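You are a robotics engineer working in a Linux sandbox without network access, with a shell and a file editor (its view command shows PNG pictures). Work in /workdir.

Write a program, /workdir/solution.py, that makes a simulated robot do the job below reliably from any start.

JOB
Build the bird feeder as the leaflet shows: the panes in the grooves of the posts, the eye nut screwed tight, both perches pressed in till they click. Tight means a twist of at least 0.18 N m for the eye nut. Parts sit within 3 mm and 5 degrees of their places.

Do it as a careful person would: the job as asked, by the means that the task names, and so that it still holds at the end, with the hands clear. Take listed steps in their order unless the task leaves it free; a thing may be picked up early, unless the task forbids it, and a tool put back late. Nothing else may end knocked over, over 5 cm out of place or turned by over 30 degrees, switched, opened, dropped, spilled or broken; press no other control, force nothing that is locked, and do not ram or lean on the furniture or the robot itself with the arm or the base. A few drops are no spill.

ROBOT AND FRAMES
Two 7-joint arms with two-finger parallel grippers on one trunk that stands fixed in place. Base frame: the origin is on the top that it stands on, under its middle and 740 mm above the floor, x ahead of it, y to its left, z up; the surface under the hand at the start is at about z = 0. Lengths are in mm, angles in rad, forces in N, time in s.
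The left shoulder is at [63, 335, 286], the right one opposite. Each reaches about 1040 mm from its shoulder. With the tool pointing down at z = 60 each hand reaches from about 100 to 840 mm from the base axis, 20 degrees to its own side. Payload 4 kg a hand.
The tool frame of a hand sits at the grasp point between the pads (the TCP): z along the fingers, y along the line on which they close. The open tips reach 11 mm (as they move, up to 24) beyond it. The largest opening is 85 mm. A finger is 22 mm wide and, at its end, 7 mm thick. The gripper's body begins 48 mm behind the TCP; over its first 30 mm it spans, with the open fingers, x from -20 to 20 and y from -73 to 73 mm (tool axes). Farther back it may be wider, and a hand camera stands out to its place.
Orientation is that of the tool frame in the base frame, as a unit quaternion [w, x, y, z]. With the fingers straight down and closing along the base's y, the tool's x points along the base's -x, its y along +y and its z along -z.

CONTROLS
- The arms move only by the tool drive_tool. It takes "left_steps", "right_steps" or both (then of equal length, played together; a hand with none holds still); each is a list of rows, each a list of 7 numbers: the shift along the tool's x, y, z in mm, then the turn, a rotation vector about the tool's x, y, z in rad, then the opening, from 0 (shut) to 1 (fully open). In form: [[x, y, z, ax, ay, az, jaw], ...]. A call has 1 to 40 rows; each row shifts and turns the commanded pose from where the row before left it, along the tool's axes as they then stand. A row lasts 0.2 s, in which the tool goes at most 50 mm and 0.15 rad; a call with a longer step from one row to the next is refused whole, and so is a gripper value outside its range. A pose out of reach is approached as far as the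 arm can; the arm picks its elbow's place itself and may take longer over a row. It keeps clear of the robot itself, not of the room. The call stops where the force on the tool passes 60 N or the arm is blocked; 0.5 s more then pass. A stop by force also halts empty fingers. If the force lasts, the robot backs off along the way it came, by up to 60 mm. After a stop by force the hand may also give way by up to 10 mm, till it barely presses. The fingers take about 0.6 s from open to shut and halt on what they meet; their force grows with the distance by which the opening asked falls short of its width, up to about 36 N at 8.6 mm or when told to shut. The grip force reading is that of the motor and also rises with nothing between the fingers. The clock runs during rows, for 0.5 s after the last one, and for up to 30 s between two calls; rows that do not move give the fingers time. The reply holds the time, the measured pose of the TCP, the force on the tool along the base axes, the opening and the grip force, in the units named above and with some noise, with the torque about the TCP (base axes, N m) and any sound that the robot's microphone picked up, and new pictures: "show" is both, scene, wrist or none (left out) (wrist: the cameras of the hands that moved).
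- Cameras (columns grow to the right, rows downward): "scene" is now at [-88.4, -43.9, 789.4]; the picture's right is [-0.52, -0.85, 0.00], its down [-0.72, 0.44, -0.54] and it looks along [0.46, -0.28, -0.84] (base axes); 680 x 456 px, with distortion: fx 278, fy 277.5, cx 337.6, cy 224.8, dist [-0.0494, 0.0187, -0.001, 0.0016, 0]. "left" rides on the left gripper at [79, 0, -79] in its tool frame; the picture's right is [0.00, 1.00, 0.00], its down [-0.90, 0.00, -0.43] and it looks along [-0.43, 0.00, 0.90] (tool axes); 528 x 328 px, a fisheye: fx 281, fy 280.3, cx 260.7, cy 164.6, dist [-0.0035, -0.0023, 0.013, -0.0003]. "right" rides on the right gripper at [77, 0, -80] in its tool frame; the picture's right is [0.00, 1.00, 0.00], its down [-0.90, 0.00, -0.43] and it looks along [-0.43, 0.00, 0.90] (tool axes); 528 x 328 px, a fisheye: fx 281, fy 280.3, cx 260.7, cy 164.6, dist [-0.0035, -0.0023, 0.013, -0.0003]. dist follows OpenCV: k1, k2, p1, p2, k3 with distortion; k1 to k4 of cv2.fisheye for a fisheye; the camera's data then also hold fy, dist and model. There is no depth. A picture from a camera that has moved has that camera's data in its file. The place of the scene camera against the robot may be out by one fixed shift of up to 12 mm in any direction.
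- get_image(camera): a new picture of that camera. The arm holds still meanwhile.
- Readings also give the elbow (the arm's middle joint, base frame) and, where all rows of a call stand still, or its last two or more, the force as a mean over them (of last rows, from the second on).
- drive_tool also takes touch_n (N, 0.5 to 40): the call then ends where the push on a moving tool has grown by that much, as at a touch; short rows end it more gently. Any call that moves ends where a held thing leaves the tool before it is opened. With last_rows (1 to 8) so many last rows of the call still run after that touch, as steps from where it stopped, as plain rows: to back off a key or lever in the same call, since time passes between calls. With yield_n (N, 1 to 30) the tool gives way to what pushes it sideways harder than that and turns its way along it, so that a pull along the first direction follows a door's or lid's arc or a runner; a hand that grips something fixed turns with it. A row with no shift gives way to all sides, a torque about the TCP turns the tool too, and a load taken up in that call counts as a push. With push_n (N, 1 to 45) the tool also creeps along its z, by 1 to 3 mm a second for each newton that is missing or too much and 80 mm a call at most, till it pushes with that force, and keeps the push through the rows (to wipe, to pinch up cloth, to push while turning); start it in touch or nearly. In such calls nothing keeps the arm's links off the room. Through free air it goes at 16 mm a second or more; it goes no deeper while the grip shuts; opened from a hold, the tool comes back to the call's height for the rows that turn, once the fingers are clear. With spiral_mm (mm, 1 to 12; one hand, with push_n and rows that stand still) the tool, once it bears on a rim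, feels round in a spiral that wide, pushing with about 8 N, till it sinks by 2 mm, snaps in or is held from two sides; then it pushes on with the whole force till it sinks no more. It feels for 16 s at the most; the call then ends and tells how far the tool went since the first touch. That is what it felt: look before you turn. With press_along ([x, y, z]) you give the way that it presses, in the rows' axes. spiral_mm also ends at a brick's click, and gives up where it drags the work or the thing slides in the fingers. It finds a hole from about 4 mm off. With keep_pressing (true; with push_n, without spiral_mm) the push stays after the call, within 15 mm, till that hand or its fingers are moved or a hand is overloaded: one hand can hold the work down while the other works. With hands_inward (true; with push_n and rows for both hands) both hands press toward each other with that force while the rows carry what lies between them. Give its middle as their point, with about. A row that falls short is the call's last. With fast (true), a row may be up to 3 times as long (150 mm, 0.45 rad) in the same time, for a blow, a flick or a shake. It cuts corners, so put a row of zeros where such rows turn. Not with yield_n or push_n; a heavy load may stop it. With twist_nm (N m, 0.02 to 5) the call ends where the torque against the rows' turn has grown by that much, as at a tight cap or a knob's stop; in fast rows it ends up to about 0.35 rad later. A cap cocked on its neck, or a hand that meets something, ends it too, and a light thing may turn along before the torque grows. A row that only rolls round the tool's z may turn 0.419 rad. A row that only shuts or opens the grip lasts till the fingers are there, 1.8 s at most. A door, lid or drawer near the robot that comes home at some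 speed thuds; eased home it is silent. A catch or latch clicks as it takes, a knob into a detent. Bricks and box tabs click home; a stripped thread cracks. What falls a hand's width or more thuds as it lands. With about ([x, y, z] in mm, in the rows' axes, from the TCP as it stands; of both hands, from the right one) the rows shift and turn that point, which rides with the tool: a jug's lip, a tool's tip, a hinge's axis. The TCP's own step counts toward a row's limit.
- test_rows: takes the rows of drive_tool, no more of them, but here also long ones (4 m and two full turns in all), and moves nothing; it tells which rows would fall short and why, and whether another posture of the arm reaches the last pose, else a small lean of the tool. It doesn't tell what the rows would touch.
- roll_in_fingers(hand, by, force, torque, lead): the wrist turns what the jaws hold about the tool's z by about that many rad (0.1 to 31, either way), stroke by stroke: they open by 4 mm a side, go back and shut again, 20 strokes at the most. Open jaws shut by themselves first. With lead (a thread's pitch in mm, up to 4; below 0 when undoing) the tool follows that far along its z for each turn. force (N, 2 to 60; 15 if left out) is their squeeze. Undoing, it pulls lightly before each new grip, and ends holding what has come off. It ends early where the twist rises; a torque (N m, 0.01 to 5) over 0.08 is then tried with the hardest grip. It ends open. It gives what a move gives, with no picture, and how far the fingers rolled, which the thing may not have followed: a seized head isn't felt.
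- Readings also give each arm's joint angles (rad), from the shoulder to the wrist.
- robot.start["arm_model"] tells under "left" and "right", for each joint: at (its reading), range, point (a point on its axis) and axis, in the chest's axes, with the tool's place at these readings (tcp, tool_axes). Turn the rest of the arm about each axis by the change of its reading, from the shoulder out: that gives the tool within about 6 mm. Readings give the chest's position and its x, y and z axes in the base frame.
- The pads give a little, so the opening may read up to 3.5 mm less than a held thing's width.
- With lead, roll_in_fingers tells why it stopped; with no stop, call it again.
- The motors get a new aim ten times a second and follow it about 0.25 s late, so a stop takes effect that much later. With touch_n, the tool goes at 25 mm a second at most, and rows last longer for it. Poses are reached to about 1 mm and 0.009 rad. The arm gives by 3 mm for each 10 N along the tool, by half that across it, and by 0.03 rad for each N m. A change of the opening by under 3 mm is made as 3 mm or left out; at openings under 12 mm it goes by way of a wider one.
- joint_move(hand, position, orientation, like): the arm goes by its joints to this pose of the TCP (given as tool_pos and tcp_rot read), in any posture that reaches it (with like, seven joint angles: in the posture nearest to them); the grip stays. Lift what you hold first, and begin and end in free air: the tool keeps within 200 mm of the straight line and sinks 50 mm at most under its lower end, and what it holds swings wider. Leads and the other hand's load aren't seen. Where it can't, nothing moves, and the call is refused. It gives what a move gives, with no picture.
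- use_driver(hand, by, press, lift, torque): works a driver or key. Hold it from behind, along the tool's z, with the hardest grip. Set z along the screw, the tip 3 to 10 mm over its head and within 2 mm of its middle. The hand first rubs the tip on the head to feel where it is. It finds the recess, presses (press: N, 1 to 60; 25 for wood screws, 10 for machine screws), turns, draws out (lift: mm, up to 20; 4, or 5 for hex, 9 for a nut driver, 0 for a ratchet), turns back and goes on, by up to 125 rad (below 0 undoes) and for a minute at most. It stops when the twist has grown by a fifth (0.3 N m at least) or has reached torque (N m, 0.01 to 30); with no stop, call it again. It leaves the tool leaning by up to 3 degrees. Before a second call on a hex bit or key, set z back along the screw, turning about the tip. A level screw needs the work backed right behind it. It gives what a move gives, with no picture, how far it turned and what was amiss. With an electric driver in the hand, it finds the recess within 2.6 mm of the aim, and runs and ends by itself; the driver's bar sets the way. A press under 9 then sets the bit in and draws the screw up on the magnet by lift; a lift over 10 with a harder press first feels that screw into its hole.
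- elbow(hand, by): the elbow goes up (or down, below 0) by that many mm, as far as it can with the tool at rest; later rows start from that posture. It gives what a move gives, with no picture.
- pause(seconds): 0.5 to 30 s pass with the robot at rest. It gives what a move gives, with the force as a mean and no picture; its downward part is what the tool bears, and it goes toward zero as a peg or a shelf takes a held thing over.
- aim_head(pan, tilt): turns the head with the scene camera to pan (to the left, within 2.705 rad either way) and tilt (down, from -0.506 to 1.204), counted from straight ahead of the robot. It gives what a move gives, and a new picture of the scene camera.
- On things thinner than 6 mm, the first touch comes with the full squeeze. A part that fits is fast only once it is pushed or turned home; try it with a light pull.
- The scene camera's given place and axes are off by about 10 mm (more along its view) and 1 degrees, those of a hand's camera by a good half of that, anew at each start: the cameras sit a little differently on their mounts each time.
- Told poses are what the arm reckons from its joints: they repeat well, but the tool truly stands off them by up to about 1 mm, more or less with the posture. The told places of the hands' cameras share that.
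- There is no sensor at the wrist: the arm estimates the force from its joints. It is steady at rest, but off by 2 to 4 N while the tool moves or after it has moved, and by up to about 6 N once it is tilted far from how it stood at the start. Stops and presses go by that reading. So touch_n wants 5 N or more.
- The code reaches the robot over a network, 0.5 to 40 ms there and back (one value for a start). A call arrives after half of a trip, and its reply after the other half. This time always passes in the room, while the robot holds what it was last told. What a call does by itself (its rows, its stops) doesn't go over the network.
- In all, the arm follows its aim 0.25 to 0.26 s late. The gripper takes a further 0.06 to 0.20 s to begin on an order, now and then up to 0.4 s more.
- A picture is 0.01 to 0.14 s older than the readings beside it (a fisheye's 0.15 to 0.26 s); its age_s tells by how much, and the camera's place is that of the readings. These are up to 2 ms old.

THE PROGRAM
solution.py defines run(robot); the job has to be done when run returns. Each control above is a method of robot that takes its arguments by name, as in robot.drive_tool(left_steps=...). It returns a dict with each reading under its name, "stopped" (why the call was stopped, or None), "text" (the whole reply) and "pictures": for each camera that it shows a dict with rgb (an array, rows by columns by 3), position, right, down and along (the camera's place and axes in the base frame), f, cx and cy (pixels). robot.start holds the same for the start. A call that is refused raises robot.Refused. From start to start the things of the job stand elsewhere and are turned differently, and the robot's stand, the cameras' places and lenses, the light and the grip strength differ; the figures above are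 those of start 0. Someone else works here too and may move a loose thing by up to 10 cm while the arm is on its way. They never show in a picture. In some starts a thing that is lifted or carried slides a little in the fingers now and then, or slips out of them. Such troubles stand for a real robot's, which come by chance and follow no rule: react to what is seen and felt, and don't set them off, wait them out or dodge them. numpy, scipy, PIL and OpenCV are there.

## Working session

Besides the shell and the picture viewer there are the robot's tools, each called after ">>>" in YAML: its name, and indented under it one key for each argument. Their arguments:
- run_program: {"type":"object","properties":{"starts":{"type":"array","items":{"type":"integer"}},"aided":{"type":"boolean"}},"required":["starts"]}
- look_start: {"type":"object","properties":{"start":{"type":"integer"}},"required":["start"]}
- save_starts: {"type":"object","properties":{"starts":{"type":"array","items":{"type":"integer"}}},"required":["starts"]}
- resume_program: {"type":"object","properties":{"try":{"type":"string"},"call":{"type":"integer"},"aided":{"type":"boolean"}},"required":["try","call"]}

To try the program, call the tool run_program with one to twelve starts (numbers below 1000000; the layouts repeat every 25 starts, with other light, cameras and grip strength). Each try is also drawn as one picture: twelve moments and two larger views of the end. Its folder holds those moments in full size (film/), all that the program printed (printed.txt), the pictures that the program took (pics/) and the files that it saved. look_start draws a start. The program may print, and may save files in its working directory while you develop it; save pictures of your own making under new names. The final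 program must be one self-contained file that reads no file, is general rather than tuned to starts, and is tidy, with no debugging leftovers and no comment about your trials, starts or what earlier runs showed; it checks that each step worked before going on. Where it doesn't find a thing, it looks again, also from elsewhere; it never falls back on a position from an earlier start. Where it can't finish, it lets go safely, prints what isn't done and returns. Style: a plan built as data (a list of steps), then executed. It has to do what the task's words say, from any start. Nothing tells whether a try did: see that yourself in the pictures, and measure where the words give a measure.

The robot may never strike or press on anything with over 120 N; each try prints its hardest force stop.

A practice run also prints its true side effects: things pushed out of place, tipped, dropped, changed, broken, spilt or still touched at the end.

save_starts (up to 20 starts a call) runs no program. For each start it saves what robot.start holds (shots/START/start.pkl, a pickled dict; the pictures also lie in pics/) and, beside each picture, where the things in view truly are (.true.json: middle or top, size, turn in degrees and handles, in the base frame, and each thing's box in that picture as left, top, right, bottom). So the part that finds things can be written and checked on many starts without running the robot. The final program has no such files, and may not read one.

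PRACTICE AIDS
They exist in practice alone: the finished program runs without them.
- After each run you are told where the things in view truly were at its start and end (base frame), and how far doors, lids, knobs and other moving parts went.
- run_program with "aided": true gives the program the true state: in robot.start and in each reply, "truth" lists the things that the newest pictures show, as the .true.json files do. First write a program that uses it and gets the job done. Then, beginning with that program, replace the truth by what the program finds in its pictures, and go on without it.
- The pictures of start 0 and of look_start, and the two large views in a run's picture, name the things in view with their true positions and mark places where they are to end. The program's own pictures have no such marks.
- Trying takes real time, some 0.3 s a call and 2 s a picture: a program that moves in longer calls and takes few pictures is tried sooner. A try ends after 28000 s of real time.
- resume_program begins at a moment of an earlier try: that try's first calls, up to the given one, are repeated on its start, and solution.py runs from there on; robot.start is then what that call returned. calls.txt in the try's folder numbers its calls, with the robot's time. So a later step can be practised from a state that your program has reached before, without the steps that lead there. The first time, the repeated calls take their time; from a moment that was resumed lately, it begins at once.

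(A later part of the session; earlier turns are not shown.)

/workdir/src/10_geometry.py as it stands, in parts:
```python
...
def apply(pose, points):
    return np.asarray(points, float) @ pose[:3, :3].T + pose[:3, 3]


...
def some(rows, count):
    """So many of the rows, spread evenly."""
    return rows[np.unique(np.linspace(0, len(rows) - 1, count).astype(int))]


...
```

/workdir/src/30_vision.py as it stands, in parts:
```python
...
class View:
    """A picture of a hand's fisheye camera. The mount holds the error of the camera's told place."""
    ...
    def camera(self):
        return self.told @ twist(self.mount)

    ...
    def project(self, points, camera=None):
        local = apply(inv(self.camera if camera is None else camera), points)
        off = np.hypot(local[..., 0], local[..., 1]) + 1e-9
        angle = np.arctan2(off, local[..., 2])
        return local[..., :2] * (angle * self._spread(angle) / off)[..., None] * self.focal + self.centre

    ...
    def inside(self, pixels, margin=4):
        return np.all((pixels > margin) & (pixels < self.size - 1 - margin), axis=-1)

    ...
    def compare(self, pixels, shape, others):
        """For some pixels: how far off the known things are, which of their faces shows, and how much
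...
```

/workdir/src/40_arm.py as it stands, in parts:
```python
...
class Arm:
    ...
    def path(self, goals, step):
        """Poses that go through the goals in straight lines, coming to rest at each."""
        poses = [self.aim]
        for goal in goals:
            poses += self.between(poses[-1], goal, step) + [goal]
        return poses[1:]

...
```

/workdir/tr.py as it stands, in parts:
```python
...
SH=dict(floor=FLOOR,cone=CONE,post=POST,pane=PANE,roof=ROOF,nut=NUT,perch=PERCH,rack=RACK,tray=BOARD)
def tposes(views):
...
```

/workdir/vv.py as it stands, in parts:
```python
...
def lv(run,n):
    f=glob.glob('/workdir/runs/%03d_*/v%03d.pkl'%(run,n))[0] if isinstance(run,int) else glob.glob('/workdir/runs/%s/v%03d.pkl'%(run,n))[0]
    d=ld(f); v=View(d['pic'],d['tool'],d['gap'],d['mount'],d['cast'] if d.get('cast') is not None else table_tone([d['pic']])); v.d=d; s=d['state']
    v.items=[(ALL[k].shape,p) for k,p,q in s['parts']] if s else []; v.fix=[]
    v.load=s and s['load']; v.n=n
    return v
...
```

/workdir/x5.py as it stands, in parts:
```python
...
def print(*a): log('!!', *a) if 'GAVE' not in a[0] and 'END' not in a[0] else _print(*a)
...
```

```bash
cd /workdir; d=runs/064_start235; grep -n "STEP\|!!" $d/log.txt | cut -c1-110 | head -60; grep -n "plain board\|mount" $d/log.txt | cut -c1-170 | head -40
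```

```text
1:STEP 0 move the left hand aside after call 0 t 0 cpu 1
2:STEP 1 find the floor after call 1 t 5.4 cpu 1
3:!! find the floor: the floor is not clearly seen
6:STEP 2 find the other parts after call 23 t 55.8 cpu 6
34:!! find the other parts: the plain board is not to be seen
72:!! find the other parts: the plain board is not to be seen
97:!! find the other parts: the plain board is not to be seen
121:!! find the other parts: the plain board is not to be seen
138:!! find the other parts: the plain board is not to be seen
173:!! find the other parts: the plain board is not to be seen
189:!! find the other parts: the plain board is not to be seen
197:STEP 3 learn where the left hand's camera sits after call 306 t 776.4 cpu 162
199:STEP 4 bring the floor within easy reach after call 313 t 796.5 cpu 164
201:STEP 5 set the seed cone over the rod after call 313 t 796.5 cpu 164
213:STEP 6 set post 1 in its socket after call 332 t 842.3 cpu 166
233:STEP 7 set post 2 in its socket after call 355 t 885.7 cpu 169
252:STEP 8 set post 3 in its socket after call 374 t 915.5 cpu 172
269:STEP 9 set post 4 in its socket after call 391 t 946.5 cpu 174
286:STEP 10 slide pane 1 into its grooves after call 408 t 974.7 cpu 177
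321:STEP 11 slide pane 2 into its grooves after call 440 t 1028.8 cpu 183
339:STEP 12 slide pane 3 into its grooves after call 458 t 1067.3 cpu 186
358:STEP 13 slide pane 4 into its grooves after call 477 t 1105.3 cpu 188
377:STEP 14 set the roof on after call 496 t 1139.1 cpu 190
390:STEP 15 start the eye nut on the rod after call 515 t 1176.7 cpu 192
393:!! OFFSET 6.0
406:STEP 16 screw the eye nut tight after call 536 t 1211.4 cpu 194
443:!! The eye nut took a twist of 0.33 N m.
444:STEP 17 lay perch 1 in its notches after call 621 t 1430.9 cpu 194
462:STEP 18 press perch 1 in after call 644 t 1474.4 cpu 197
486:STEP 19 lay perch 2 in its notches after call 662 t 1509.7 cpu 200
489:!! lay perch 2 in its notches: no grip fits the perch
505:!! lay perch 2 in its notches: the plain board is not to be seen
517:!! lay perch 2 in its notches: the plain board is not to be seen
530:!! lay perch 2 in its notches: the perch is not where it was seen
543:!! lay perch 2 in its notches: the plain board is not to be seen
552:!! lay perch 2 in its notches: no grip fits the perch
569:!! lay perch 2 in its notches: the plain board is not to be seen
580:!! lay perch 2 in its notches: the plain board is not to be seen
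593:!! lay perch 2 in its notches: the plain board is not to be seen
603:!! lay perch 2 in its notches: the plain board is not to be seen
612:!! lay perch 2 in its notches: the plain board is not to be seen
621:!! lay perch 2 in its notches: the plain board is not to be seen
630:!! lay perch 2 in its notches: the plain board is not to be seen
640:!! lay perch 2 in its notches: the plain board is not to be seen
641:!! GAVE UP at 19 lay perch 2 in its notches
4:   mount [-3.33 -2.27  5.56] [ 0.    0.16 -0.1 ] 0.97
20:   seen plain board v[14, 15] 0.27 moved [-3.23  5.43  0.38] [ 0.1  0.1 -0.7] -> [531.77  65.43   0.38] [ 0.1  0.1 -0.7]
23:   seen plain board v[16, 17, 18] 0.32 moved [-4.74  5.41  0.06] [ 0.1 -0.  -0.5] -> [530.26  65.41   0.06] [ 0.1 -0.  -0.5]
24:   seen plain board v[11, 12, 13] 0.24 moved [-5.23  1.14  0.84] [ 0.  -0.  -0.6] -> [529.77  61.14   0.84] [ 0.  -0.  -0.6]
34:!! find the other parts: the plain board is not to be seen
39:   seen plain board v[26, 27, 28] 0.51 moved [-4.2   5.61  0.58] [ 0.   0.1 -0.6] -> [530.8   65.61   0.58] [ 0.   0.1 -0.6]
42:   seen plain board v[29, 30, 31] 0.44 moved [-4.6   4.65  0.01] [-0.   0.  -0.5] -> [530.4   64.65   0.01] [-0.   0.  -0.5]
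50:   seen plain board v[32, 33, 34] 0.35 moved [-5.65  3.66  0.2 ] [-0.   0.  -0.5] -> [529.35  63.66   0.2 ] [-0.   0.  -0.5]
72:!! find the other parts: the plain board is not to be seen
77:   seen plain board v[52, 53] 0.28 moved [-4.79  5.28 -0.26] [ 0.1 -0.1 -0.4] -> [530.21  65.28  -0.26] [ 0.1 -0.1 -0.4]
81:   seen plain board v[54, 55, 56] 0.18 moved [-4.29  5.51 -0.5 ] [ 0.1  0.  -0.6] -> [530.71  65.51  -0.5 ] [ 0.1  0.  -0.6]
91:   seen plain board v[57, 58, 59] 0.21 moved [-6.49  2.45  0.27] [ 0.  -0.  -0.4] -> [528.51  62.45   0.27] [ 0.  -0.  -0.4]
97:!! find the other parts: the plain board is not to be seen
103:   seen plain board v[63, 64, 65] 0.49 moved [-4.35  5.63  0.09] [-0.  -0.  -0.6] -> [530.65  65.63   0.09] [-0.  -0.  -0.6]
106:   seen plain board v[66, 67, 68] 0.43 moved [-4.67  4.79  0.31] [ 0.   0.  -0.5] -> [530.33  64.79   0.31] [ 0.   0.  -0.5]
114:   seen plain board v[69, 70, 71] 0.51 moved [-4.31  2.02  0.38] [-0.  -0.  -0.5] -> [530.69  62.02   0.38] [-0.  -0.  -0.5]
121:!! find the other parts: the plain board is not to be seen
126:   seen plain board v[75, 76, 77] 0.47 moved [-4.06  5.54  0.23] [ 0.   0.1 -0.6] -> [530.94  65.54   0.23] [ 0.   0.1 -0.6]
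129:   seen plain board v[78, 79, 80] 0.35 moved [-4.31  5.04 -0.15] [ 0.1  0.  -0.6] -> [530.69  65.04  -0.15] [ 0.1  0.  -0.6]
137:   seen plain board v[81, 82, 83] 0.19 moved [-5.05  3.6   0.09] [ 0.  -0.  -0.7] -> [529.95  63.6    0.09] [ 0.  -0.  -0.7]
138:!! find the other parts: the plain board is not to be seen
143:   seen plain board v[84, 85, 86] 0.44 moved [-4.14  5.57  0.66] [ 0.   0.1 -0.6] -> [530.86  65.57   0.66] [ 0.   0.1 -0.6]
146:   seen plain board v[87, 88, 89] 0.41 moved [-4.49  4.78  0.16] [-0.   0.  -0.6] -> [530.51  64.78   0.16] [-0.   0.  -0.6]
154:   seen plain board v[90, 91, 92] 0.31 moved [-6.49  2.66  0.18] [-0.   0.  -0.5] -> [528.51  62.66   0.18] [-0.   0.  -0.5]
173:!! find the other parts: the plain board is not to be seen
177:   seen plain board v[114, 115] 0.25 moved [-3.17  5.48  0.29] [ 0.   0.1 -0.7] -> [531.83  65.48   0.29] [ 0.   0.1 -0.7]
180:   seen plain board v[116, 117, 118] 0.32 moved [-4.89  5.32 -0.18] [ 0.1 -0.  -0.4] -> [530.11  65.32  -0.18] [ 0.1 -0.  -0.4]
188:   seen plain board v[119, 120, 121] 0.25 moved [-6.22  2.44  0.62] [0.  0.  0.3] -> [528.78  62.44   0.62] [0.  0.  0.3]
189:!! find the other parts: the plain board is not to be seen
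193:   seen plain board v[122, 123, 124] 0.47 moved [-4.27  5.52  0.62] [ 0.   0.  -0.6] -> [530.73  65.52   0.62] [ 0.   0.  -0.6]
196:   seen plain board v[125, 126, 127] 0.59 moved [-4.49  4.67  0.1 ] [-0.   0.  -0.6] -> [530.51  64.67   0.1 ] [-0.   0.  -0.6]
198:   mount 3 [-0.91  1.42 -1.43] [-0.53 -0.25 -0.6 ] 0.84
427:      [591 t1391] stopped in row 17 (right hand): the torque grew by the amount asked; the commanded pose is now the measured one
490:   seen plain board v[194, 195, 196] 0.40 moved [0.95 0.99 0.09] [ 0.   0.1 -0. ] -> [531.47  65.65   0.2 ] [ 0.   0.1 -0.6]
499:   seen plain board v[203, 204, 205] 0.50 moved [-74.07   0.89   0.23] [ 0.  -0.1 -0. ] -> [456.45  66.28   0.36] [ 0.  -0.1 -0.6]
502:   seen plain board v[206, 207, 208] 0.33 moved [-0.07 -0.15  0.4 ] [ 0.1 -0.  -0. ] -> [530.43  64.52   0.5 ] [ 0.   0.  -0.6]
504:   seen plain board v[209, 210, 211] 0.43 moved [-0.95 -0.53  0.06] [ 0.1  0.  -0.2] -> [529.56  64.15   0.16] [ 0.   0.  -0.8]
505:!! lay perch 2 in its notches: the plain board is not to be seen
508:   seen plain board v[212, 213] 0.45 moved [-63.97   0.72  -0.13] [ 0.1 -0.  -0. ] -> [466.55  66.01  -0.  ] [ 0.  -0.  -0.6]
511:   seen plain board v[214, 215, 216] 0.51 moved [-0.54  0.41  0.  ] [ 0.1 -0.   0.1] -> [529.98  65.08   0.11] [ 0.1 -0.  -0.5]
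```

```bash
cd /workdir && cat vv.py | head -40; cat tr.py | head -50
```

```text
from dev import *
ALL = [FLOORS, CONES, POSTS, PANES, ROOFS, NUTS, PERCHES, RACKS, BOARDS]
def lv(run,n):
    f=glob.glob('/workdir/runs/%03d_*/v%03d.pkl'%(run,n))[0] if isinstance(run,int) else glob.glob('/workdir/runs/%s/v%03d.pkl'%(run,n))[0]
    d=ld(f); v=View(d['pic'],d['tool'],d['gap'],d['mount'],d['cast'] if d.get('cast') is not None else table_tone([d['pic']])); v.d=d; s=d['state']
    v.items=[(ALL[k].shape,p) for k,p,q in s['parts']] if s else []; v.fix=[]
    v.load=s and s['load']; v.n=n
    return v
def raw(v,sc=1,label=True):
    im=cv2.resize(v.rgb[:,:,::-1].clip(0,255).astype(np.uint8),None,fx=sc,fy=sc,interpolation=cv2.INTER_CUBIC)
    if label: cv2.putText(im,str(v.n),(4,14),0,0.5,(0,255,255),1)
    return im
if __name__=='__main__':
    run=sys.argv[1]; run=int(run) if run.isdigit() else run; sc=float(sys.argv[2]); ims=[]
    for a in sys.argv[3:]:
        v=lv(run,int(a.rstrip('o')))
        ims.append(show(v,v.items+v.fix,sc,crop=False) if a.endswith('o') else raw(v,sc))
    sheet(ims)
from vv import *
KINDS = {"bird feeder floor": 'floor', "seed cone": 'cone', "grooved post": 'post', "feeder pane": 'pane', "feeder roof": 'roof', "eye nut": 'nut', "round perch": 'perch', "cream parts board":'board'}
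SH=dict(floor=FLOOR,cone=CONE,post=POST,pane=PANE,roof=ROOF,nut=NUT,perch=PERCH,rack=RACK,tray=BOARD)
def tposes(views):
    T={}
    for v in views:
        for t in v.d['truth'] or []:
            if t['name'] in KINDS: T[(t['name'],tuple(np.round(np.array(t['centre'])/8)))]=t
    out=[]
    for t in T.values():
        k=KINDS[t['name']]; x,y,z=t['centre']
        if k=='board': k='rack' if y<-200 else 'tray'
        if k in('floor','rack','tray'): P=shift(x,y,0)@turn('z',t['yaw']-90)
        elif k=='perch': P=shift(x,y,z)@turn('z',t['yaw'])
        elif k=='pane': P=shift(x,y,z)@turn('z',t['yaw'])@turn('x',t['tilt'])@shift(z=-50)
        else: P=shift(x,y,t['foot_top_z'][0]-(0.5 if k=='post' else 0))@turn('z',t['yaw'])
        if not any(k==a and np.linalg.norm(P[:3,3]-b[:3,3])<5 for a,b in out): out.append((k,P))
    return out
S12=[3,4,5,6,7,8,10,13,17,20,22,24]
def load(s,cal=True):
    V=[lv('012_start%d'%s,n) for n in range(16)]
    m=np.zeros(6); ml=np.zeros(6)
    if cal: m[:]=ld('/workdir/mounts12.pkl')[s]
    c=table_tone([v.d['pic'] for v in V[:3]])
    for v in V[:14]: v.tones=tones_of(cv2.GaussianBlur(v.rgb,(0,0),0.9))-c
    for v in V: v.mount=m if v.d['side']=='right' else ml
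    return V,tposes(V)
```

```bash
cd /workdir && grep -n "def sheet" -A12 dev.py; python vv.py 064_start235 1 0 1 2 14 15 16 17 26 27 && sed -n 1,283p src/30_vision.py | sed -n '1,146p;237,283p'; sed -n 1,164p src/35_search.py | grep -n "def recognise" -A32
```

```text
19:def sheet(ims,out='/workdir/v/a.png',W=1600):
20-    rows=[];cur=[]
21-    for im in ims:
22-        if cur and sum(i.shape[1] for i in cur)+im.shape[1]>W: rows.append(cur);cur=[]
23-        cur.append(im[:,:W])
24-    rows.append(cur)
25-    R=[]
26-    for r in rows:
27-        h=max(i.shape[0] for i in r); x=np.hstack([np.pad(i,((0,h-i.shape[0]),(0,0),(0,0))) for i in r]); R.append(x)
28-    w=max(x.shape[1] for x in R)
29-    cv2.imwrite(out,np.vstack([np.pad(x,((0,0),(0,w-x.shape[1]),(0,0))) for x in R]))
30-def ps(T): return '%s rpy %s'%(T[:3,3].round(2),Rotation.from_matrix(T[:3,:3]).as_euler('xyz',degrees=True).round(2))


# ---------------------------------------------------------------- pictures

TABLE, ROOM = -1, -2        # what shows where no known thing does


def tones_of(rgb):
    return np.log((rgb[..., ::2] + 4.0) / (rgb[..., 1:2] + 4.0))


def likeness(tones, colours):
    """How likely these tones are on a thing of these colours."""
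    return sum(np.exp(-0.5 * np.sum((tones - (red, blue)) ** 2, axis=-1) / scatter ** 2) / scatter ** 2
               for red, blue, scatter in colours)


def table_tone(pictures):
    """The tone of the wooden table in some pictures, which tells the camera's colour cast."""
    tones = np.vstack([tones_of(cv2.GaussianBlur(picture["rgb"], (0, 0), 1.5)[::3, ::3]).reshape(-1, 2)
                       for picture in pictures])
    tone = np.array([0.33, -0.52])
    for scatter in np.linspace(0.07, 0.03, 12):
        tone = np.average(tones, 0, likeness(tones, [(*tone, scatter)]) + 1e-12)
    return tone


class View:
    """A picture of a hand's fisheye camera. The mount holds the error of the camera's told place."""

    def __init__(self, picture, tool, gap, mount, cast):
        self.rgb = np.asarray(picture["rgb"], np.float32)
        self.smooth = cv2.GaussianBlur(self.rgb, (0, 0), 0.6)
        self.tones = tones_of(cv2.GaussianBlur(self.rgb, (0, 0), 0.9)) - cast
        self.tones[np.all(self.smooth[..., :2] > (247, 232), axis=2)] = BURNT_OUT[:2]
        self.told = shift(*picture["position"])
        axes = np.array([picture[key] for key in ("right", "down", "along")]).T
        self.told[:3, :3] = Rotation.from_matrix(axes).as_matrix()
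        self.focal = np.array([picture["f"], picture["fy"]])
        self.centre = np.array([picture["cx"], picture["cy"]])
        self.lens = np.array(picture["dist"])
        self.size = np.array(self.rgb.shape[1::-1])
        self.tool, self.gap, self.mount = tool, gap, mount

    @property
    def camera(self):
        return self.told @ twist(self.mount)

    def _spread(self, angle):
        k, a = self.lens, angle ** 2
        return 1 + a * (k[0] + a * (k[1] + a * (k[2] + a * k[3])))

    def project(self, points, camera=None):
        local = apply(inv(self.camera if camera is None else camera), points)
        off = np.hypot(local[..., 0], local[..., 1]) + 1e-9
        angle = np.arctan2(off, local[..., 2])
        return local[..., :2] * (angle * self._spread(angle) / off)[..., None] * self.focal + self.centre

    def rays(self, pixels):
        flat = (np.asarray(pixels, float) - self.centre) / self.focal
        seen = np.linalg.norm(flat, axis=-1) + 1e-9
        angle = seen
        for _ in range(6):
            angle = seen / self._spread(angle)
        local = np.concatenate([flat * (np.sin(angle) / seen)[..., None], np.cos(angle)[..., None]], axis=-1)
        return local @ self.camera[:3, :3].T

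    def inside(self, pixels, margin=4):
        return np.all((pixels > margin) & (pixels < self.size - 1 - margin), axis=-1)

    def hidden(self, points, others):
        eye = self.camera[:3, 3]
        out = np.zeros(len(points), bool)
        for shape, pose, grow in [(fingers(self.gap), self.tool, 1.0)] + [(*other, 0.5) for other in others]:
            back = inv(pose)
            out |= shape.hides(apply(back, eye), apply(back, points), grow)
        return out

    def compare(self, pixels, shape, others):
        """For some pixels: how far off the known things are, which of their faces shows, and how much
        rather (0 to 1) the colour is that of the shape than theirs. The room and the leaflet may have any colour."""
        rays, eye = self.rays(pixels), self.camera[:3, 3]
        columns, rows = pixels.round().astype(int).T
        tones = self.tones[rows, columns]
        past_table = eye[0] - eye[2] * rays[:, 0] / rays[:, 2].clip(None, -1e-3) > TABLE_EDGE
        depth, face, its = np.full(len(rays), 1e4), np.where(past_table, ROOM, TABLE), likeness(tones, shape.colours)
        theirs = likeness(tones, [TABLE_WOOD]) + 1.7 * its * past_table
        for number, (other, pose) in enumerate([(fingers(self.gap), self.tool), *others]):
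            far, faces = other.cast(apply(inv(pose), eye), rays @ pose[:3, :3])
            front = far < depth
            depth[front], face[front] = far[front], faces[front] + 10000 * number
            theirs[front] = likeness(tones[front], other.colours) + 2 * its[front] * (other in (FURNITURE, LEAFLET))
        return depth, face, its / (its + theirs + 3.0)

    def colouring(self, shape, pose, others):
        """How well the colours bear a shape out, at each point of its core that this picture shows."""
        points = apply(pose, some(shape.core, 150))
        pixels = self.project(points)
        points, pixels = points[self.inside(pixels)], pixels[self.inside(pixels)]
        depth, _, colour = self.compare(pixels, shape, others)
        return colour[np.linalg.norm(points - self.camera[:3, 3], axis=1) < depth]

    def outline(self, shape, pose, others=()):
        """The marks of a shape that this picture shows: their places on it, pixels, normals and labels."""
        eye = apply(inv(pose), self.camera[:3, 3])
        points, tangents, radii, tapers, labels = np.split(shape.marks, [3, 6, 7, 8], axis=1)
        ahead = np.sum((eye - points) * tangents, axis=1, keepdims=True)
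        sight = eye - points - ahead * tangents
        lean = (np.abs(radii) - tapers * ahead) / (np.linalg.norm(sight, axis=1, keepdims=True) + 1e-9)
        outward = np.sign(radii) * unit(np.cross(tangents, sight)) * np.sqrt((1 - lean ** 2).clip(0)) + unit(sight) * lean
        points, tangents = points + np.abs(radii) * outward, unit(tangents - tapers * outward)
        pixels = self.project(apply(pose, points))
        run = self.project(apply(pose, points + 0.1 * tangents)) - pixels
        scale = 0.1 * self.focal[0] / np.linalg.norm(points - eye, axis=1)
        keep = self.inside(pixels) & (np.linalg.norm(run, axis=1) > 0.12 * scale) & (np.abs(lean[:, 0]) < 1)
        keep[keep] = ~shape.hides(eye, points[keep], -0.12)
        keep[keep] = ~self.hidden(apply(pose, points[keep]), others)
        return points[keep], pixels[keep], unit(run[keep])[:, ::-1] * (1, -1), labels[keep, 0]

    def slopes(self, pixels, normals, reach):
        """How fast the colour changes along the normals, at half-pixel steps: the steps, slopes and their peaks."""
        steps = np.arange(-reach - 1.0, reach + 1.01, 0.5)
        line = pixels[:, None] + steps[:, None] * normals[:, None]
        sideways = normals[:, None, ::-1] * (1, -1)
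        colours = sum(cv2.remap(self.smooth, (line + side * sideways).astype(np.float32), None, cv2.INTER_CUBIC,
                                borderMode=cv2.BORDER_REPLICATE) for side in (-1, 0, 1)) / 3
        slope = np.linalg.norm(colours[:, 2:] - colours[:, :-2], axis=2)
        return steps[2:-2], slope, (slope[:, 1:-1] >= slope[:, :-2]) & (slope[:, 1:-1] > slope[:, 2:])

    def edges(self, pixels, normals, reach):
        """How far along its normal the likeliest edge lies from each pixel, and how clear it is (0 to 1)."""
        steps, slope, peaks = self.slopes(pixels, normals, reach)
        merit = np.sqrt(slope[:, 1:-1]) * peaks * np.exp(-0.5 * (steps / (0.7 * reach)) ** 2)
        rows, best = np.arange(len(pixels)), merit.argmax(1)
        a, b, c = (slope[rows, best + k] for k in range(3))
        offset = steps[best] + 0.25 * ((c - a) / np.maximum(2 * b - a - c, 1e-6)).clip(-1, 1)
        return offset, clearness(b) * (merit.max(1) > 0)


def clearness(slope):
    return ((slope - 3.0) / 12.0).clip(0, 1)


FINGERS = {}


def share_found(pairs):
    found = np.concatenate([pair[5] for pair in pairs])
    return found.sum() / max(len(found), 12)


def fit(shape, pose, views, slack, others=(), pivot=None):
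    """Refines a pose on the edges in some pictures; returns it and the share of its marks that were found.

    The slack (mm, then degrees) holds along the axes of the pivot, a pose that is the shape's own if left out.
    """
    pivot = pose if pivot is None else pivot
    rest, slack = inv(pivot) @ pose, spread(slack)
    step = sweep(shape, pivot, rest, views, slack, others)
    for reach in (2.5, 1.5, 1.5):
        pairs = [(view, *match(view, shape, pivot @ twist(step) @ rest, others, reach)) for view in views]
        step = solve(lambda x: misses(pairs, pivot @ twist(x) @ rest), step, slack, 0.3 * reach)
    return pivot @ twist(step) @ rest, share_found(pairs)


def fit_mount(shape, pose, views, slack, others, seen):
    """As fit, but it also mends the mount that the views share, in place. Each view has seen the shape at some pose."""
    mount = views[0].mount
    seen = [fit(shape, where, [view], (2, 2, 3, 0.5, 0.5, 1), others)[0] for view, where in zip(views, seen)]
    step, slack = np.r_[np.zeros(6), mount], np.r_[spread(slack), 8, 8, 8, 0.012, 0.012, 0.012]
    for reach, softness in ((1.5, 8.0), (3.0, 1.0), (2.0, 0.6), (1.5, 0.45)):
        pairs = [(view, *match(view, shape, where, others, reach)) for view, where in zip(views, seen)]
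        step = solve(lambda x: misses(pairs, pose @ twist(x), x[6:]), step, slack, softness)
        mount[:] = step[6:]
        seen = [pose @ twist(step)] * len(views)
    return seen[0], share_found(pairs)


def colour_share(shape, pose, views, others):
    """About 1 where the colours show the shape, 0.5 where it is of a colour with what is behind it, 0 where not."""
    colours = np.concatenate([view.colouring(shape, pose, others) for view in views])
    return colours.sum() / max(len(colours), 5)


def support(shape, pose, views, others, crowded=0.3):
    """How much more of a shape's outline is seen than is missing."""
    total = 0.0
    for view in views:
        _, pixels, normals, labels = view.outline(shape, pose, others)
        if len(pixels):
            offset, clear = view.edges(pixels, normals, 1.5)
            total += np.sum((np.sqrt(clear) * np.exp(-offset ** 2) - 0.5) * weights_of(pixels, normals, labels, crowded))
    return total
137:def recognise(kind, poses, views, slack, others, guessed=False, margin=0.0):
138-    """Fits a thing near each of some poses, and then as its twins; returns the best pose and how sure it is.
139-
140-    The slack is across and up (mm), then in tilt (degrees). A pose may not be the double of another thing of its
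141-    kind or reach into one, nor a guessed one into any thing. A twin has to suit the pictures better by the margin.
142-    """
143-    shape = kind.shape
144-    solid = [other for other in others if guessed or other[0] is shape]
145-    middle, size = (shape.low + shape.high) / 2, np.linalg.norm((shape.high - shape.low)[:2])
146-
147-    def refined(pose, across, up, tilt):
148-        spin = np.clip(np.degrees(2 * across / size), 3, 20) if pose[2, 2] > 0.9 else 3
149-        pivot = shift(*apply(pose, middle))
150-        pose, share = fit(shape, pose, views, (across, across, up, tilt, tilt, spin), others, pivot)
151-        doubled = any(other is shape and apart(kind, pose, where) < 15 for other, where in others)
152-        possible = on_table(apply(pose, middle)) and rests(kind, pose, others) and not (doubled or clashes(shape, pose, solid))
153-        return pose, sureness(shape, pose, share, views, others) * possible
154-
155-    def merit(pose):
156-        return support(shape, pose, views, others, 0.0) + margin * (apart(kind, pose, best) < 8) - 8 * (pose[2, 2] < -0.7)
157-
158-    best, sure = max((refined(pose, *slack) for pose in poses), key=lambda each: each[1], default=(None, 0.0))
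159-    if not kind.twins or sure < 0.6 * SURE:
160-        return best, sure
161-    twins = [UPRIGHT, *kind.twins]
162-    found = [refined(best @ twin, min(slack[0], 1.5), *slack[1:]) for twin in twins if (best @ twin)[2, 2] > -0.7]
163-    pose, sure = max([(best, sure)] + found, key=lambda each: merit(each[0]))
164-    return max((pose @ twin for twin in twins), key=merit), sure
```

View /workdir/v/a.png

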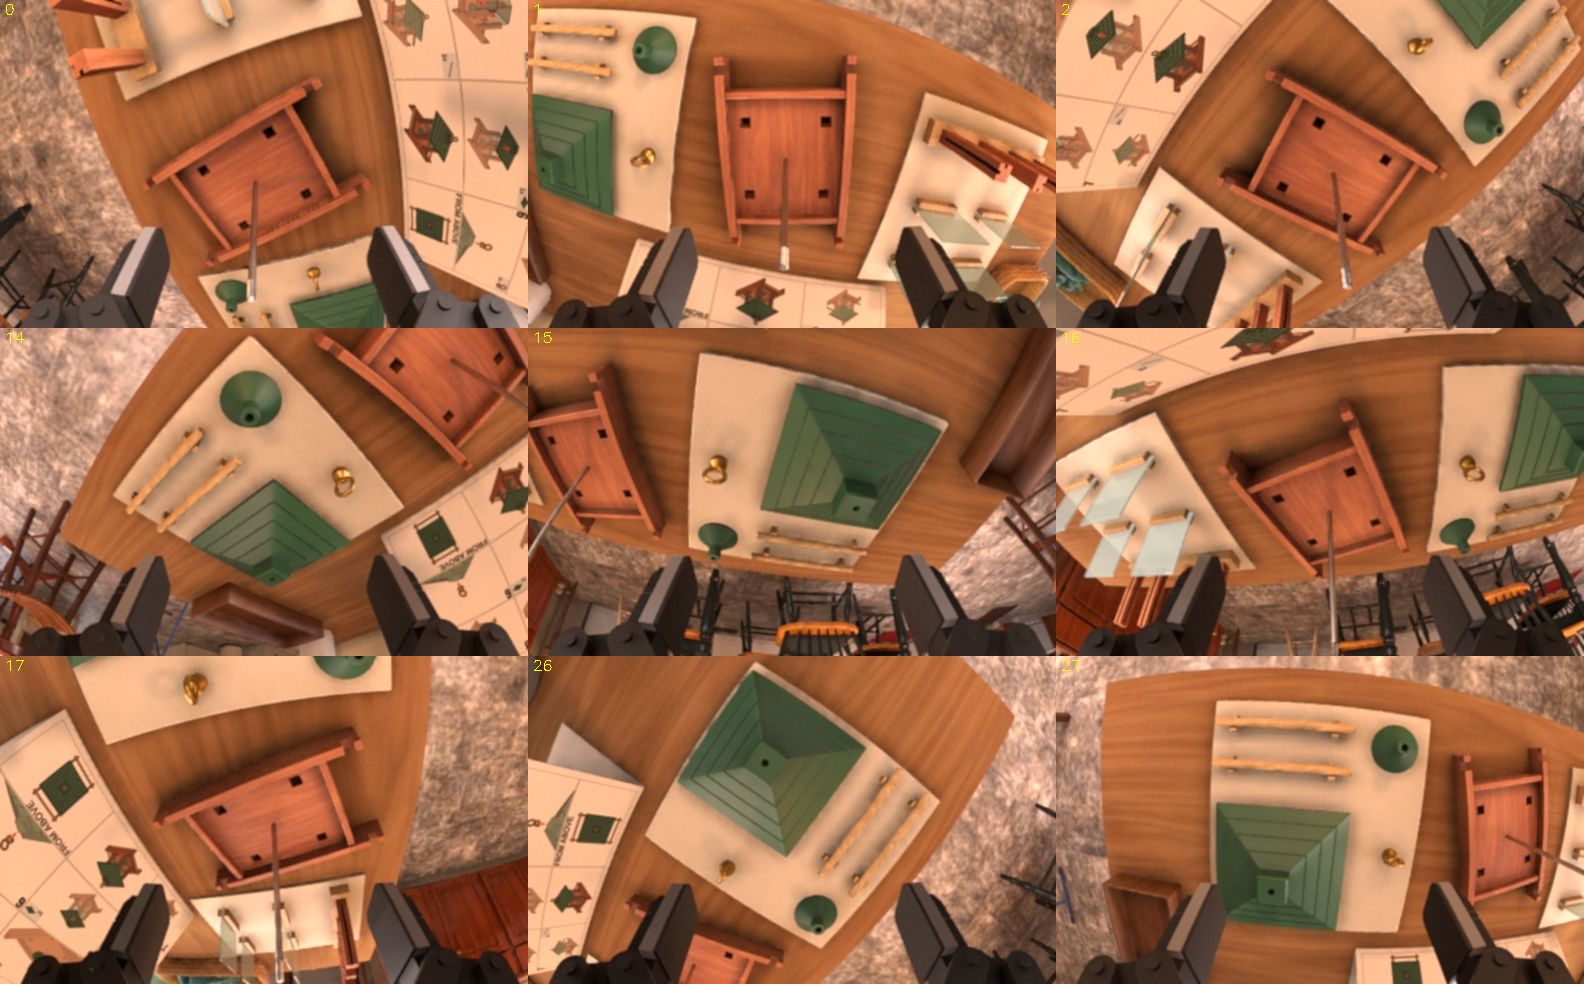

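```bash
cd /workdir && sed -n 1,136p src/35_search.py; grep -n "BURNT_OUT\|TABLE_WOOD\|CREAM" src/20_parts.py; sed -n 486,490p runs/064_start235/log.txt | cut -c1-200
```

```text
# ---------------------------------------------------------------- searching for a thing

CHANCE = np.random.default_rng(1)
BEARINGS, UNSEEN = 8, 0.3
LEVELS = (0.0, BOARD_TOP, BOARD_TOP, DECK)
CLIMB = ((9, 5, 150), (7, 5, 100), (5, 3, 80), (4, 3, 60), (3, 3, 40), (2.5, 1, 36), (2, 1, 30), (1.2, 1, 30))


def on_table(points):
    return np.all((points > (315, -780, -1)) & (points < (TABLE_EDGE, 380, 260)), axis=-1)


class Chart:
    """Half-size maps of what a picture holds beside the known things: a shape's colour, and edges by bearing."""

    def __init__(self, view, shape, others):
        self.view, self.shape = view, shape
        grid = np.stack(np.meshgrid(*(np.arange(0, size - 1, 2.0) for size in view.size)), axis=-1)
        maps = view.compare(grid.reshape(-1, 2), shape, others)
        self.depth, face, self.colour = (np.float32(each).reshape(grid.shape[:2]) for each in maps)
        known = (cv2.morphologyEx(face, cv2.MORPH_GRADIENT, np.ones((3, 3))) > 0) | (face == ROOM)
        dx, dy = (cv2.Sobel(view.smooth, -1, *order, scale=1 / 8) for order in ((1, 0), (0, 1)))
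        slopes = [np.linalg.norm(dy * np.cos(a) - dx * np.sin(a), axis=2) for a in np.arange(BEARINGS) * np.pi / BEARINGS]
        edges = [clearness(slopes[k] - 1.5 * slopes[k - BEARINGS // 2]) for k in range(BEARINGS)]
        edges = [cv2.resize(edge, known.shape[::-1], interpolation=cv2.INTER_AREA) * ~known for edge in edges]
        self.edges = {}
        for width in (5, 3, 1):
            widened = [cv2.GaussianBlur(cv2.dilate(edge, np.ones((width, width))), (0, 0), 0.4 * width) for edge in edges]
            self.edges[width] = np.maximum(widened, UNSEEN * known)

    def cells(self, points):
        """The pixels of some points, their rows and columns in the maps, and whether the picture shows them."""
        pixels = self.view.project(points)
        columns, rows = np.moveaxis((pixels / 2).round().clip(0, self.view.size // 2 - 1).astype(int), -1, 0)
        far = np.linalg.norm(points - self.view.camera[:3, 3], axis=-1)
        return pixels, rows, columns, self.view.inside(pixels) & (far < self.depth[rows, columns] + 4)

    def colour_at(self, points):
        _, rows, columns, shown = self.cells(points)
        return np.where(shown, self.colour[rows, columns], UNSEEN)

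    def colour_merit(self, turns, places):
        return self.colour_at(some(self.shape.core, 10) @ turns.transpose(0, 2, 1) + places[:, None]).mean(1)

    def edge_merit(self, turns, places, width):
        marks = some(self.shape.marks, 24 if width > 1 else 60)
        points, tangents = (marks[:, k:k + 3] @ turns.transpose(0, 2, 1) for k in (0, 3))
        points += places[:, None]
        points += marks[:, 6:7] * unit(np.cross(tangents, self.view.camera[:3, 3] - points))
        pixels, rows, columns, shown = self.cells(points)
        run = self.view.project(points + tangents) - pixels
        bearings = (np.arctan2(run[..., 1], run[..., 0]) * BEARINGS / np.pi).round().astype(int) % BEARINGS
        return np.where(shown, self.edges[width][bearings, rows, columns], 0.6 * UNSEEN).mean(1)


def scattered(kind, seeds, count, tumbled):
    """Random poses that each cover one of the seeds: at rest on a level, or also slanting and higher up."""
    shape = kind.shape
    slant = CHANCE.normal(size=(count, 3)) * (1, 1, 0) * CHANCE.choice((0, 0.15, 0.5, 1.3), (count, 1)) * tumbled
    turns = Rotation.from_euler("z", CHANCE.uniform(0, 2 * np.pi, (count, 1))) * Rotation.from_rotvec(slant)
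    turns = turns.as_matrix() @ CHANCE.choice(kind.lies if tumbled else [np.eye(4)], count)[:, :3, :3]
    places = CHANCE.choice(seeds, count) - np.einsum("nij,nj->ni", turns, CHANCE.choice(shape.core, count))
    resting = -(turns[:, 2] @ shape.skin[ConvexHull(shape.skin).vertices].T).min(1)
    resting += CHANCE.choice(LEVELS, count) * bool(kind.grips)
    places[:, 2] = np.where(CHANCE.random(count) < 0.25 * tumbled, np.maximum(places[:, 2], resting), resting)
    return turns, places


def climb(charts, kind, turns, places, tumbled):
    """Shakes each pose about, less and less, and keeps what suits the pictures better."""
    middle, size = (kind.shape.low + kind.shape.high) / 2, np.linalg.norm(kind.shape.high - kind.shape.low)
    freedom = np.array([1, 1, bool(kind.grips), tumbled, tumbled, 1]) / np.repeat([1, 0.4 * size], 3)
    for stride, width, keep in CLIMB:
        steps = CHANCE.normal(size=(len(turns), 30, 6)) * freedom * stride * np.linspace(0, 1.5, 30)[:, None]
        middles = (places + turns @ middle)[:, None] + steps[..., :3]
        turns = Rotation.from_rotvec(steps[..., 3:].reshape(-1, 3)).as_matrix() @ turns.repeat(30, axis=0)
        places = middles.reshape(-1, 3) - turns @ middle
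        merits = sum(chart.edge_merit(turns, places, width) + 0.6 * chart.colour_merit(turns, places) for chart in charts)
        best = merits.reshape(-1, 30).argmax(1) + 30 * np.arange(len(steps))
        best = best[np.argsort(-merits[best])[:keep]]
        turns, places = turns[best], places[best]
    return [np.vstack([np.c_[axes, place], (0, 0, 0, 1)]) for axes, place in zip(turns, places)]


def guesses(kind, views, others, middle, radius, tumbled):
    """Rough poses near a place where the pictures may show a thing of this kind, the likeliest first."""
    charts = [Chart(view, kind.shape, others) for view in views]
    seeds = CHANCE.uniform(-1, 1, (250000, 3)) * (radius, radius, 0) + (*middle[:2], 0)
    seeds[:, 2] = CHANCE.exponential(45 if tumbled else 20, len(seeds))
    seeds = seeds[on_table(seeds)]
    colours = np.prod([chart.colour_at(seeds) for chart in charts], axis=0) ** (1 / len(charts))
    odds = (colours - UNSEEN - 0.03).clip(1e-4) ** 2
    turns, places = scattered(kind, CHANCE.choice(seeds, 3000, p=odds / odds.sum()), 220000 if tumbled else 45000, tumbled)
    merits = sum(chart.colour_merit(turns, places) for chart in charts)
    best = np.argsort(-merits)[:len(merits) // 3]
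    turns, places, merits = turns[best], places[best], merits[best]
    merits = 0.6 * merits + sum(chart.edge_merit(turns, places, 5) for chart in charts)
    best = np.argsort(-merits)[:240]
    poses = []
    for pose in climb(charts, kind, turns[best], places[best], tumbled):
        if len(poses) < 5 and all(apart(kind, pose, other) > 5 for other in poses):
            poses.append(pose)
            yield pose


def apart(kind, a, b):
    """How far two poses of a thing are from each other, at its farthest point."""
    points = some(kind.shape.skin, 30)
    return min(np.linalg.norm(apply(a @ spin, points) - apply(b, points), axis=1).max() for spin in kind.turns)


FAINT, SURE, QUITE_SURE, PLAIN = 0.4, 0.55, 0.7, 0.8


def sureness(shape, pose, share, views, others):
    """How well both edges and colours bear a fitted pose out (0 to 1). Glass has faint edges but a telling colour."""
    colour = colour_share(shape, pose, views, others)
    return min(share * min(colour / 0.36, 1.0) + 0.35 * max(colour - 0.45, 0) * (shape is PANE), 1.0)


def rests(kind, pose, others):
    """Whether a pose is on the table, on a board with its rests, or against something. Slender things need a prop to lean."""
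    heights = apply(pose, kind.shape.skin)[:, 2]
    lies = (heights.mean() if kind.slender and pose[2, 2] < 0.998 else heights.min()) < 20
    propped = lies or any(kind.shape.gap(other, inv(pose) @ where, 4.0) < 4 for other, where in others)
    return propped and heights.min() > -6 or not kind.grips


def clashes(shape, pose, others):
    """Whether a shape reaches well into another thing, or at all into a standing pane."""
    return any(-other.distance(apply(inv(where) @ pose, shape.core), 0.0)
               > (0.1 if other is PANE and abs(where[2, 2]) > 0.99 else 2.5) for other, where in others)


23:TABLE_WOOD, RED_WOOD, PALE_WOOD = (0.0, 0.0, 0.04), (0.155, 0.09, 0.075), (-0.14, 0.11, 0.05)
24:CREAM, GREEN, BRASS = (-0.27, 0.33, 0.04), (-0.71, 0.16, 0.12), (-0.09, -0.26, 0.12)
26:BURNT_OUT = (-1.0, 1.0, 0.04)       # stands for any pale thing in too much light
69:    shape = Shape([GLASS, GLASS_OVER_WOOD, BURNT_OUT], 4.0)
114:    return Shape([CREAM, BURNT_OUT, *colours], 5.0).solid(corners, skin=18).loop(corners[[1, 3, 7, 5]])
143:    shape = Shape([PALE_WOOD, BURNT_OUT], 3.0)
184:LEAFLET, FURNITURE = Shape([CREAM, GLASS, TABLE_WOOD]), Shape([CREAM, GLASS, TABLE_WOOD])
STEP 19 lay perch 2 in its notches after call 662 t 1509.7 cpu 200
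   drag [-9.82 17.42  0.  ] [696.09  81.    30.79] [180.  -25.   -0.6] behind True
   dragged [-10.79  20.2   -2.79] [ 1.1 -1.7  0.6]
!! lay perch 2 in its notches: no grip fits the perch
   seen plain board v[194, 195, 196] 0.40 moved [0.95 0.99 0.09] [ 0.   0.1 -0. ] -> [531.47  65.65   0.2 ] [ 0.   0.1 -0.6]
```

```bash
cd /workdir && sed -n 18,28p src/20_parts.py; sed -n 108,146p src/20_parts.py; cat > t73.py <<'E'
from tr import *
import re,collections
from multiprocessing import Pool
np.set_printoptions(precision=2,suppress=True,linewidth=220)
runs={}
for d in sorted(glob.glob('runs/0[2-9]*_start*')):
    if os.path.exists(d+'/v012.pkl') and os.path.exists(d+'/s03.pkl') and int(d[5:8])>=26: runs[int(d.split('start')[1])]=d[5:]
def one(s):
    d=runs[s]; V=[lv(d,n) for n in range(17)]
    V=[v for v in V if v.d['side']=='right']; m=V[-1].d['mount']; c=V[-1].d['cast']
    T=tposes(V[8:]); out={}
    for k in ('tray','rack','floor','roof','perch','post'):
        tones=[];col=[];rgb=[]
        for kk,P in T:
            if kk!=k: continue
            o=[(SH[a],b) for a,b in T if b is not P]
            for v0 in V[8:]:
                v=View(v0.d['pic'],v0.tool,v0.gap,m,c)
                pts=apply(P,some(SH[k].core,150)); px=v.project(pts); ok=v.inside(px); pts,px=pts[ok],px[ok]
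                if not len(px): continue
                dep,_,cc=v.compare(px,SH[k],o); ok=np.linalg.norm(pts-v.camera[:3,3],axis=1)<dep
                x,y=px[ok].round().astype(int).T; tones+=list(v.tones[y,x]); col+=list(cc[ok]); rgb+=list(v.rgb[y,x])
        if tones: out[k]=(np.array(tones),np.mean(col),np.array(rgb))
    return s,c,out
if __name__=='__main__':
    R=Pool(8).map(one,sorted(runs)); pickle.dump(R,open('tones73.pkl','wb'))
    for s,c,o in sorted(R,key=lambda r:r[2].get('tray',(0,9))[1])[:22]:
        print(s,c,' '.join('%s %s %.2f'%(k[:2],np.median(t,0),col) for k,(t,col,rgb) in o.items() if k!='post'), np.median(o['tray'][2],0) if 'tray' in o else '')
    print(len(R))
E
python t73.py; nproc
```

```text
BOARD_X, BOARD_Y, BOARD_TOP = 149.7, 134.6, 8.0
RACK_AT, RACK_HALF, RACK_LONG, RACK_TOP, RACK_PITCH = 105.0, 16.0, 119.8, 25.8, 65.0
SLOTS_NEAR, SLOTS_FAR, SLOTS_APART, SLOT_HALF, BAR_HALF, BAR_OUT, BAR_TOP = -100.0, 0.0, 62.0, 2.2, 35.0, 10.1, 23.8

# A colour is red and blue against green, as logarithms counted from those of the table, and their scatter.
TABLE_WOOD, RED_WOOD, PALE_WOOD = (0.0, 0.0, 0.04), (0.155, 0.09, 0.075), (-0.14, 0.11, 0.05)
CREAM, GREEN, BRASS = (-0.27, 0.33, 0.04), (-0.71, 0.16, 0.12), (-0.09, -0.26, 0.12)
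GLASS, GLASS_OVER_WOOD = (-0.38, 0.37, 0.1), (-0.09, 0.26, 0.06)
BURNT_OUT = (-1.0, 1.0, 0.04)       # stands for any pale thing in too much light


    shape.ring(EYE_RADIUS, EYE, EYE_WIRE, 32).ring(NUT_RADIUS, shift()).ring(NUT_RADIUS, shift(z=NUT_BASE))
    return shape.line((0, 0, 0), (0, 0, NUT_BASE), NUT_RADIUS)


def board_shape(*colours):
    corners = block((-BOARD_X, BOARD_X), (-BOARD_Y, BOARD_Y), (0, BOARD_TOP))
    return Shape([CREAM, BURNT_OUT, *colours], 5.0).solid(corners, skin=18).loop(corners[[1, 3, 7, 5]])


def stand_on(shape, x, y, top):
    """Adds a block to a board, with the edges of its top marked."""
    corners = block(x, y, (BOARD_TOP - 1, top))
    return shape.solid(corners).loop(corners[[1, 3, 7, 5]])


def rack_holes():
    return [(RACK_AT, RACK_PITCH * k) for k in (-1.5, -0.5, 0.5, 1.5)]


def pane_slots():
    return list(itertools.product((SLOTS_NEAR, SLOTS_FAR), (-SLOTS_APART, SLOTS_APART)))


def rack_shape():
    """The board with the rack of posts and the slots for the panes."""
    shape = stand_on(board_shape(PALE_WOOD), (RACK_AT - RACK_HALF, RACK_AT + RACK_HALF), (-RACK_LONG, RACK_LONG), RACK_TOP)
    for x, y in rack_holes():
        shape.loop(square(SOCKET_HALF, RACK_TOP) + (x, y, 0))
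    for (x, y), side in itertools.product(pane_slots(), SIDES):
        stand_on(shape, (x + side * SLOT_HALF, x + side * BAR_OUT), (y - BAR_HALF, y + BAR_HALF), BAR_TOP)
    return shape


def perch_shape():
    """It lies along x, about the origin."""
    shape = Shape([PALE_WOOD, BURNT_OUT], 3.0)
    ends = [shift(x=side * PERCH_HALF) @ turn("y", 90) for side in SIDES]
    shape.solid(*(apply(end, circle(PERCH_RADIUS, 0, 12)) for end in ends), skin=5)
    for end in ends:
235 [ 0.46 -0.49] tr [-0.17  0.2 ] 0.11 ra [-0.13  0.12] 0.69 fl [0.23 0.01] 0.78 ro [-0.59  0.07] 0.85 pe [-0.05  0.01] 0.69 [209. 156. 117.]
122 [ 0.33 -0.45] tr [-0.27  0.3 ] 0.92 ra [-0.16  0.13] 0.93 fl [0.15 0.09] 0.88 ro [-0.73  0.17] 0.95 pe [-0.14  0.09] 0.99 [191. 179. 154.]
172 [ 0.3  -0.48] tr [-0.27  0.29] 0.93 ra [-0.16  0.15] 0.93 fl [0.15 0.1 ] 0.84 ro [-0.74  0.17] 0.93 pe [-0.14  0.1 ] 0.99 [135.  130.  106.5]
173 [ 0.36 -0.47] tr [-0.27  0.31] 0.95 ra [-0.19  0.19] 0.89 fl [0.14 0.11] 0.88 ro [-0.75  0.17] 0.94 pe [-0.15  0.12] 0.89 [198. 179. 153.]
214 [ 0.32 -0.45] tr [-0.28  0.32] 0.95 ra [-0.18  0.15] 0.92 fl [0.14 0.11] 0.90 ro [-0.73  0.18] 0.94 pe [-0.16  0.11] 0.99 [164. 158. 138.]
124 [ 0.37 -0.49] tr [-0.26  0.31] 0.95 ra [-0.17  0.17] 0.93 fl [0.15 0.1 ] 0.89 ro [-0.73  0.16] 0.95 pe [-0.15  0.11] 0.99 [212. 189. 159.]
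164 [ 0.42 -0.59] tr [-0.27  0.32] 0.95 ra [-0.18  0.14] 0.91 fl [0.16 0.08] 0.87 ro [-0.7   0.17] 0.93 pe [-0.14  0.1 ] 0.99 [190. 163. 124.]
170 [ 0.32 -0.49] tr [-0.26  0.32] 0.95 ra [-0.16  0.17] 0.93 fl [0.15 0.1 ] 0.90 ro [-0.71  0.17] 0.94 pe [-0.15  0.13] 0.98 [208.  193.5 164. ]
190 [ 0.4 -0.5] tr [-0.27  0.32] 0.95 ra [-0.18  0.16] 0.93 fl [0.14 0.1 ] 0.89 ro [-0.7   0.18] 0.95 pe [-0.15  0.11] 0.98 [213. 186. 154.]
197 [ 0.3  -0.43] tr [-0.26  0.29] 0.95 ra [-0.2   0.18] 0.92 fl [0.12 0.11] 0.80 ro [-0.75  0.17] 0.91 pe [-0.15  0.09] 0.98 [162. 157. 138.]
237 [ 0.28 -0.46] tr [-0.26  0.31] 0.95 ra [-0.16  0.18] 0.94 fl [0.16 0.09] 0.90 ro [-0.74  0.16] 0.94 pe [-0.14  0.1 ] 0.99 [210. 205. 176.]
189 [ 0.37 -0.51] tr [-0.27  0.32] 0.96 ra [-0.19  0.19] 0.93 fl [0.15 0.12] 0.90 ro [-0.74  0.18] 0.94 pe [-0.15  0.11] 0.99 [217. 195. 159.]
241 [ 0.39 -0.54] tr [-0.27  0.32] 0.96 ra [-0.19  0.18] 0.94 fl [0.14 0.1 ] 0.88 ro [-0.73  0.16] 0.94 pe [-0.16  0.11] 0.98 [219.  192.5 154. ]
176 [ 0.38 -0.5 ] tr [-0.28  0.32] 0.96 ra [-0.23  0.21] 0.90 fl [0.13 0.13] 0.84 ro [-0.72  0.19] 0.93 pe [-0.16  0.12] 0.96 [193. 173. 143.]
178 [ 0.31 -0.39] tr [-0.27  0.3 ] 0.96 ra [-0.17  0.14] 0.92 fl [0.14 0.1 ] 0.89 ro [-0.7   0.17] 0.94 pe [-0.15  0.1 ] 0.99 [170. 164. 151.]
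123 [ 0.36 -0.52] tr [-0.27  0.31] 0.96 ra [-0.19  0.18] 0.93 fl [0.13 0.13] 0.84 ro [-0.74  0.18] 0.93 pe [-0.15  0.1 ] 0.97 [207. 187. 152.]
118 [ 0.32 -0.48] tr [-0.27  0.31] 0.96 ra [-0.18  0.15] 0.91 fl [0.14 0.1 ] 0.88 ro [-0.73  0.18] 0.94 pe [-0.15  0.1 ] 0.98 [175. 166. 139.]
100 [ 0.38 -0.49] tr [-0.27  0.31] 0.96 ra [-0.18  0.16] 0.93 fl [0.15 0.1 ] 0.93 ro [-0.69  0.17] 0.95 pe [-0.16  0.11] 0.98 [236. 211. 176.]
133 [ 0.32 -0.52] tr [-0.28  0.34] 0.96 ra [-0.19  0.19] 0.93 fl [0.13 0.11] 0.90 ro [-0.69  0.17] 0.94 pe [-0.16  0.15] 0.94 [242. 232. 192.]
112 [ 0.33 -0.42] tr [-0.27  0.3 ] 0.96 ra [-0.18  0.15] 0.93 fl [0.14 0.1 ] 0.82 ro [-0.74  0.17] 0.91 pe [-0.15  0.09] 0.98 [127. 119. 104.]
213 [ 0.36 -0.48] tr [-0.27  0.31] 0.96 ra [-0.21  0.19] 0.92 fl [0.13 0.14] 0.80 ro [-0.76  0.21] 0.90 pe [-0.16  0.13] 0.91 [142. 131. 110.]
171 [ 0.3  -0.49] tr [-0.26  0.32] 0.96 ra [-0.17  0.17] 0.94 fl [0.15 0.08] 0.90 ro [-0.7   0.15] 0.95 pe [-0.14  0.12] 0.91 [239. 227. 190.]
69
2
```

```bash
cd /workdir; ls shots | tr '\n' ' '
```

```text
0 1 10 11 12 13 14 15 16 17 18 19 2 20 21 22 23 24 3 4 5 6 7 8 9 
```

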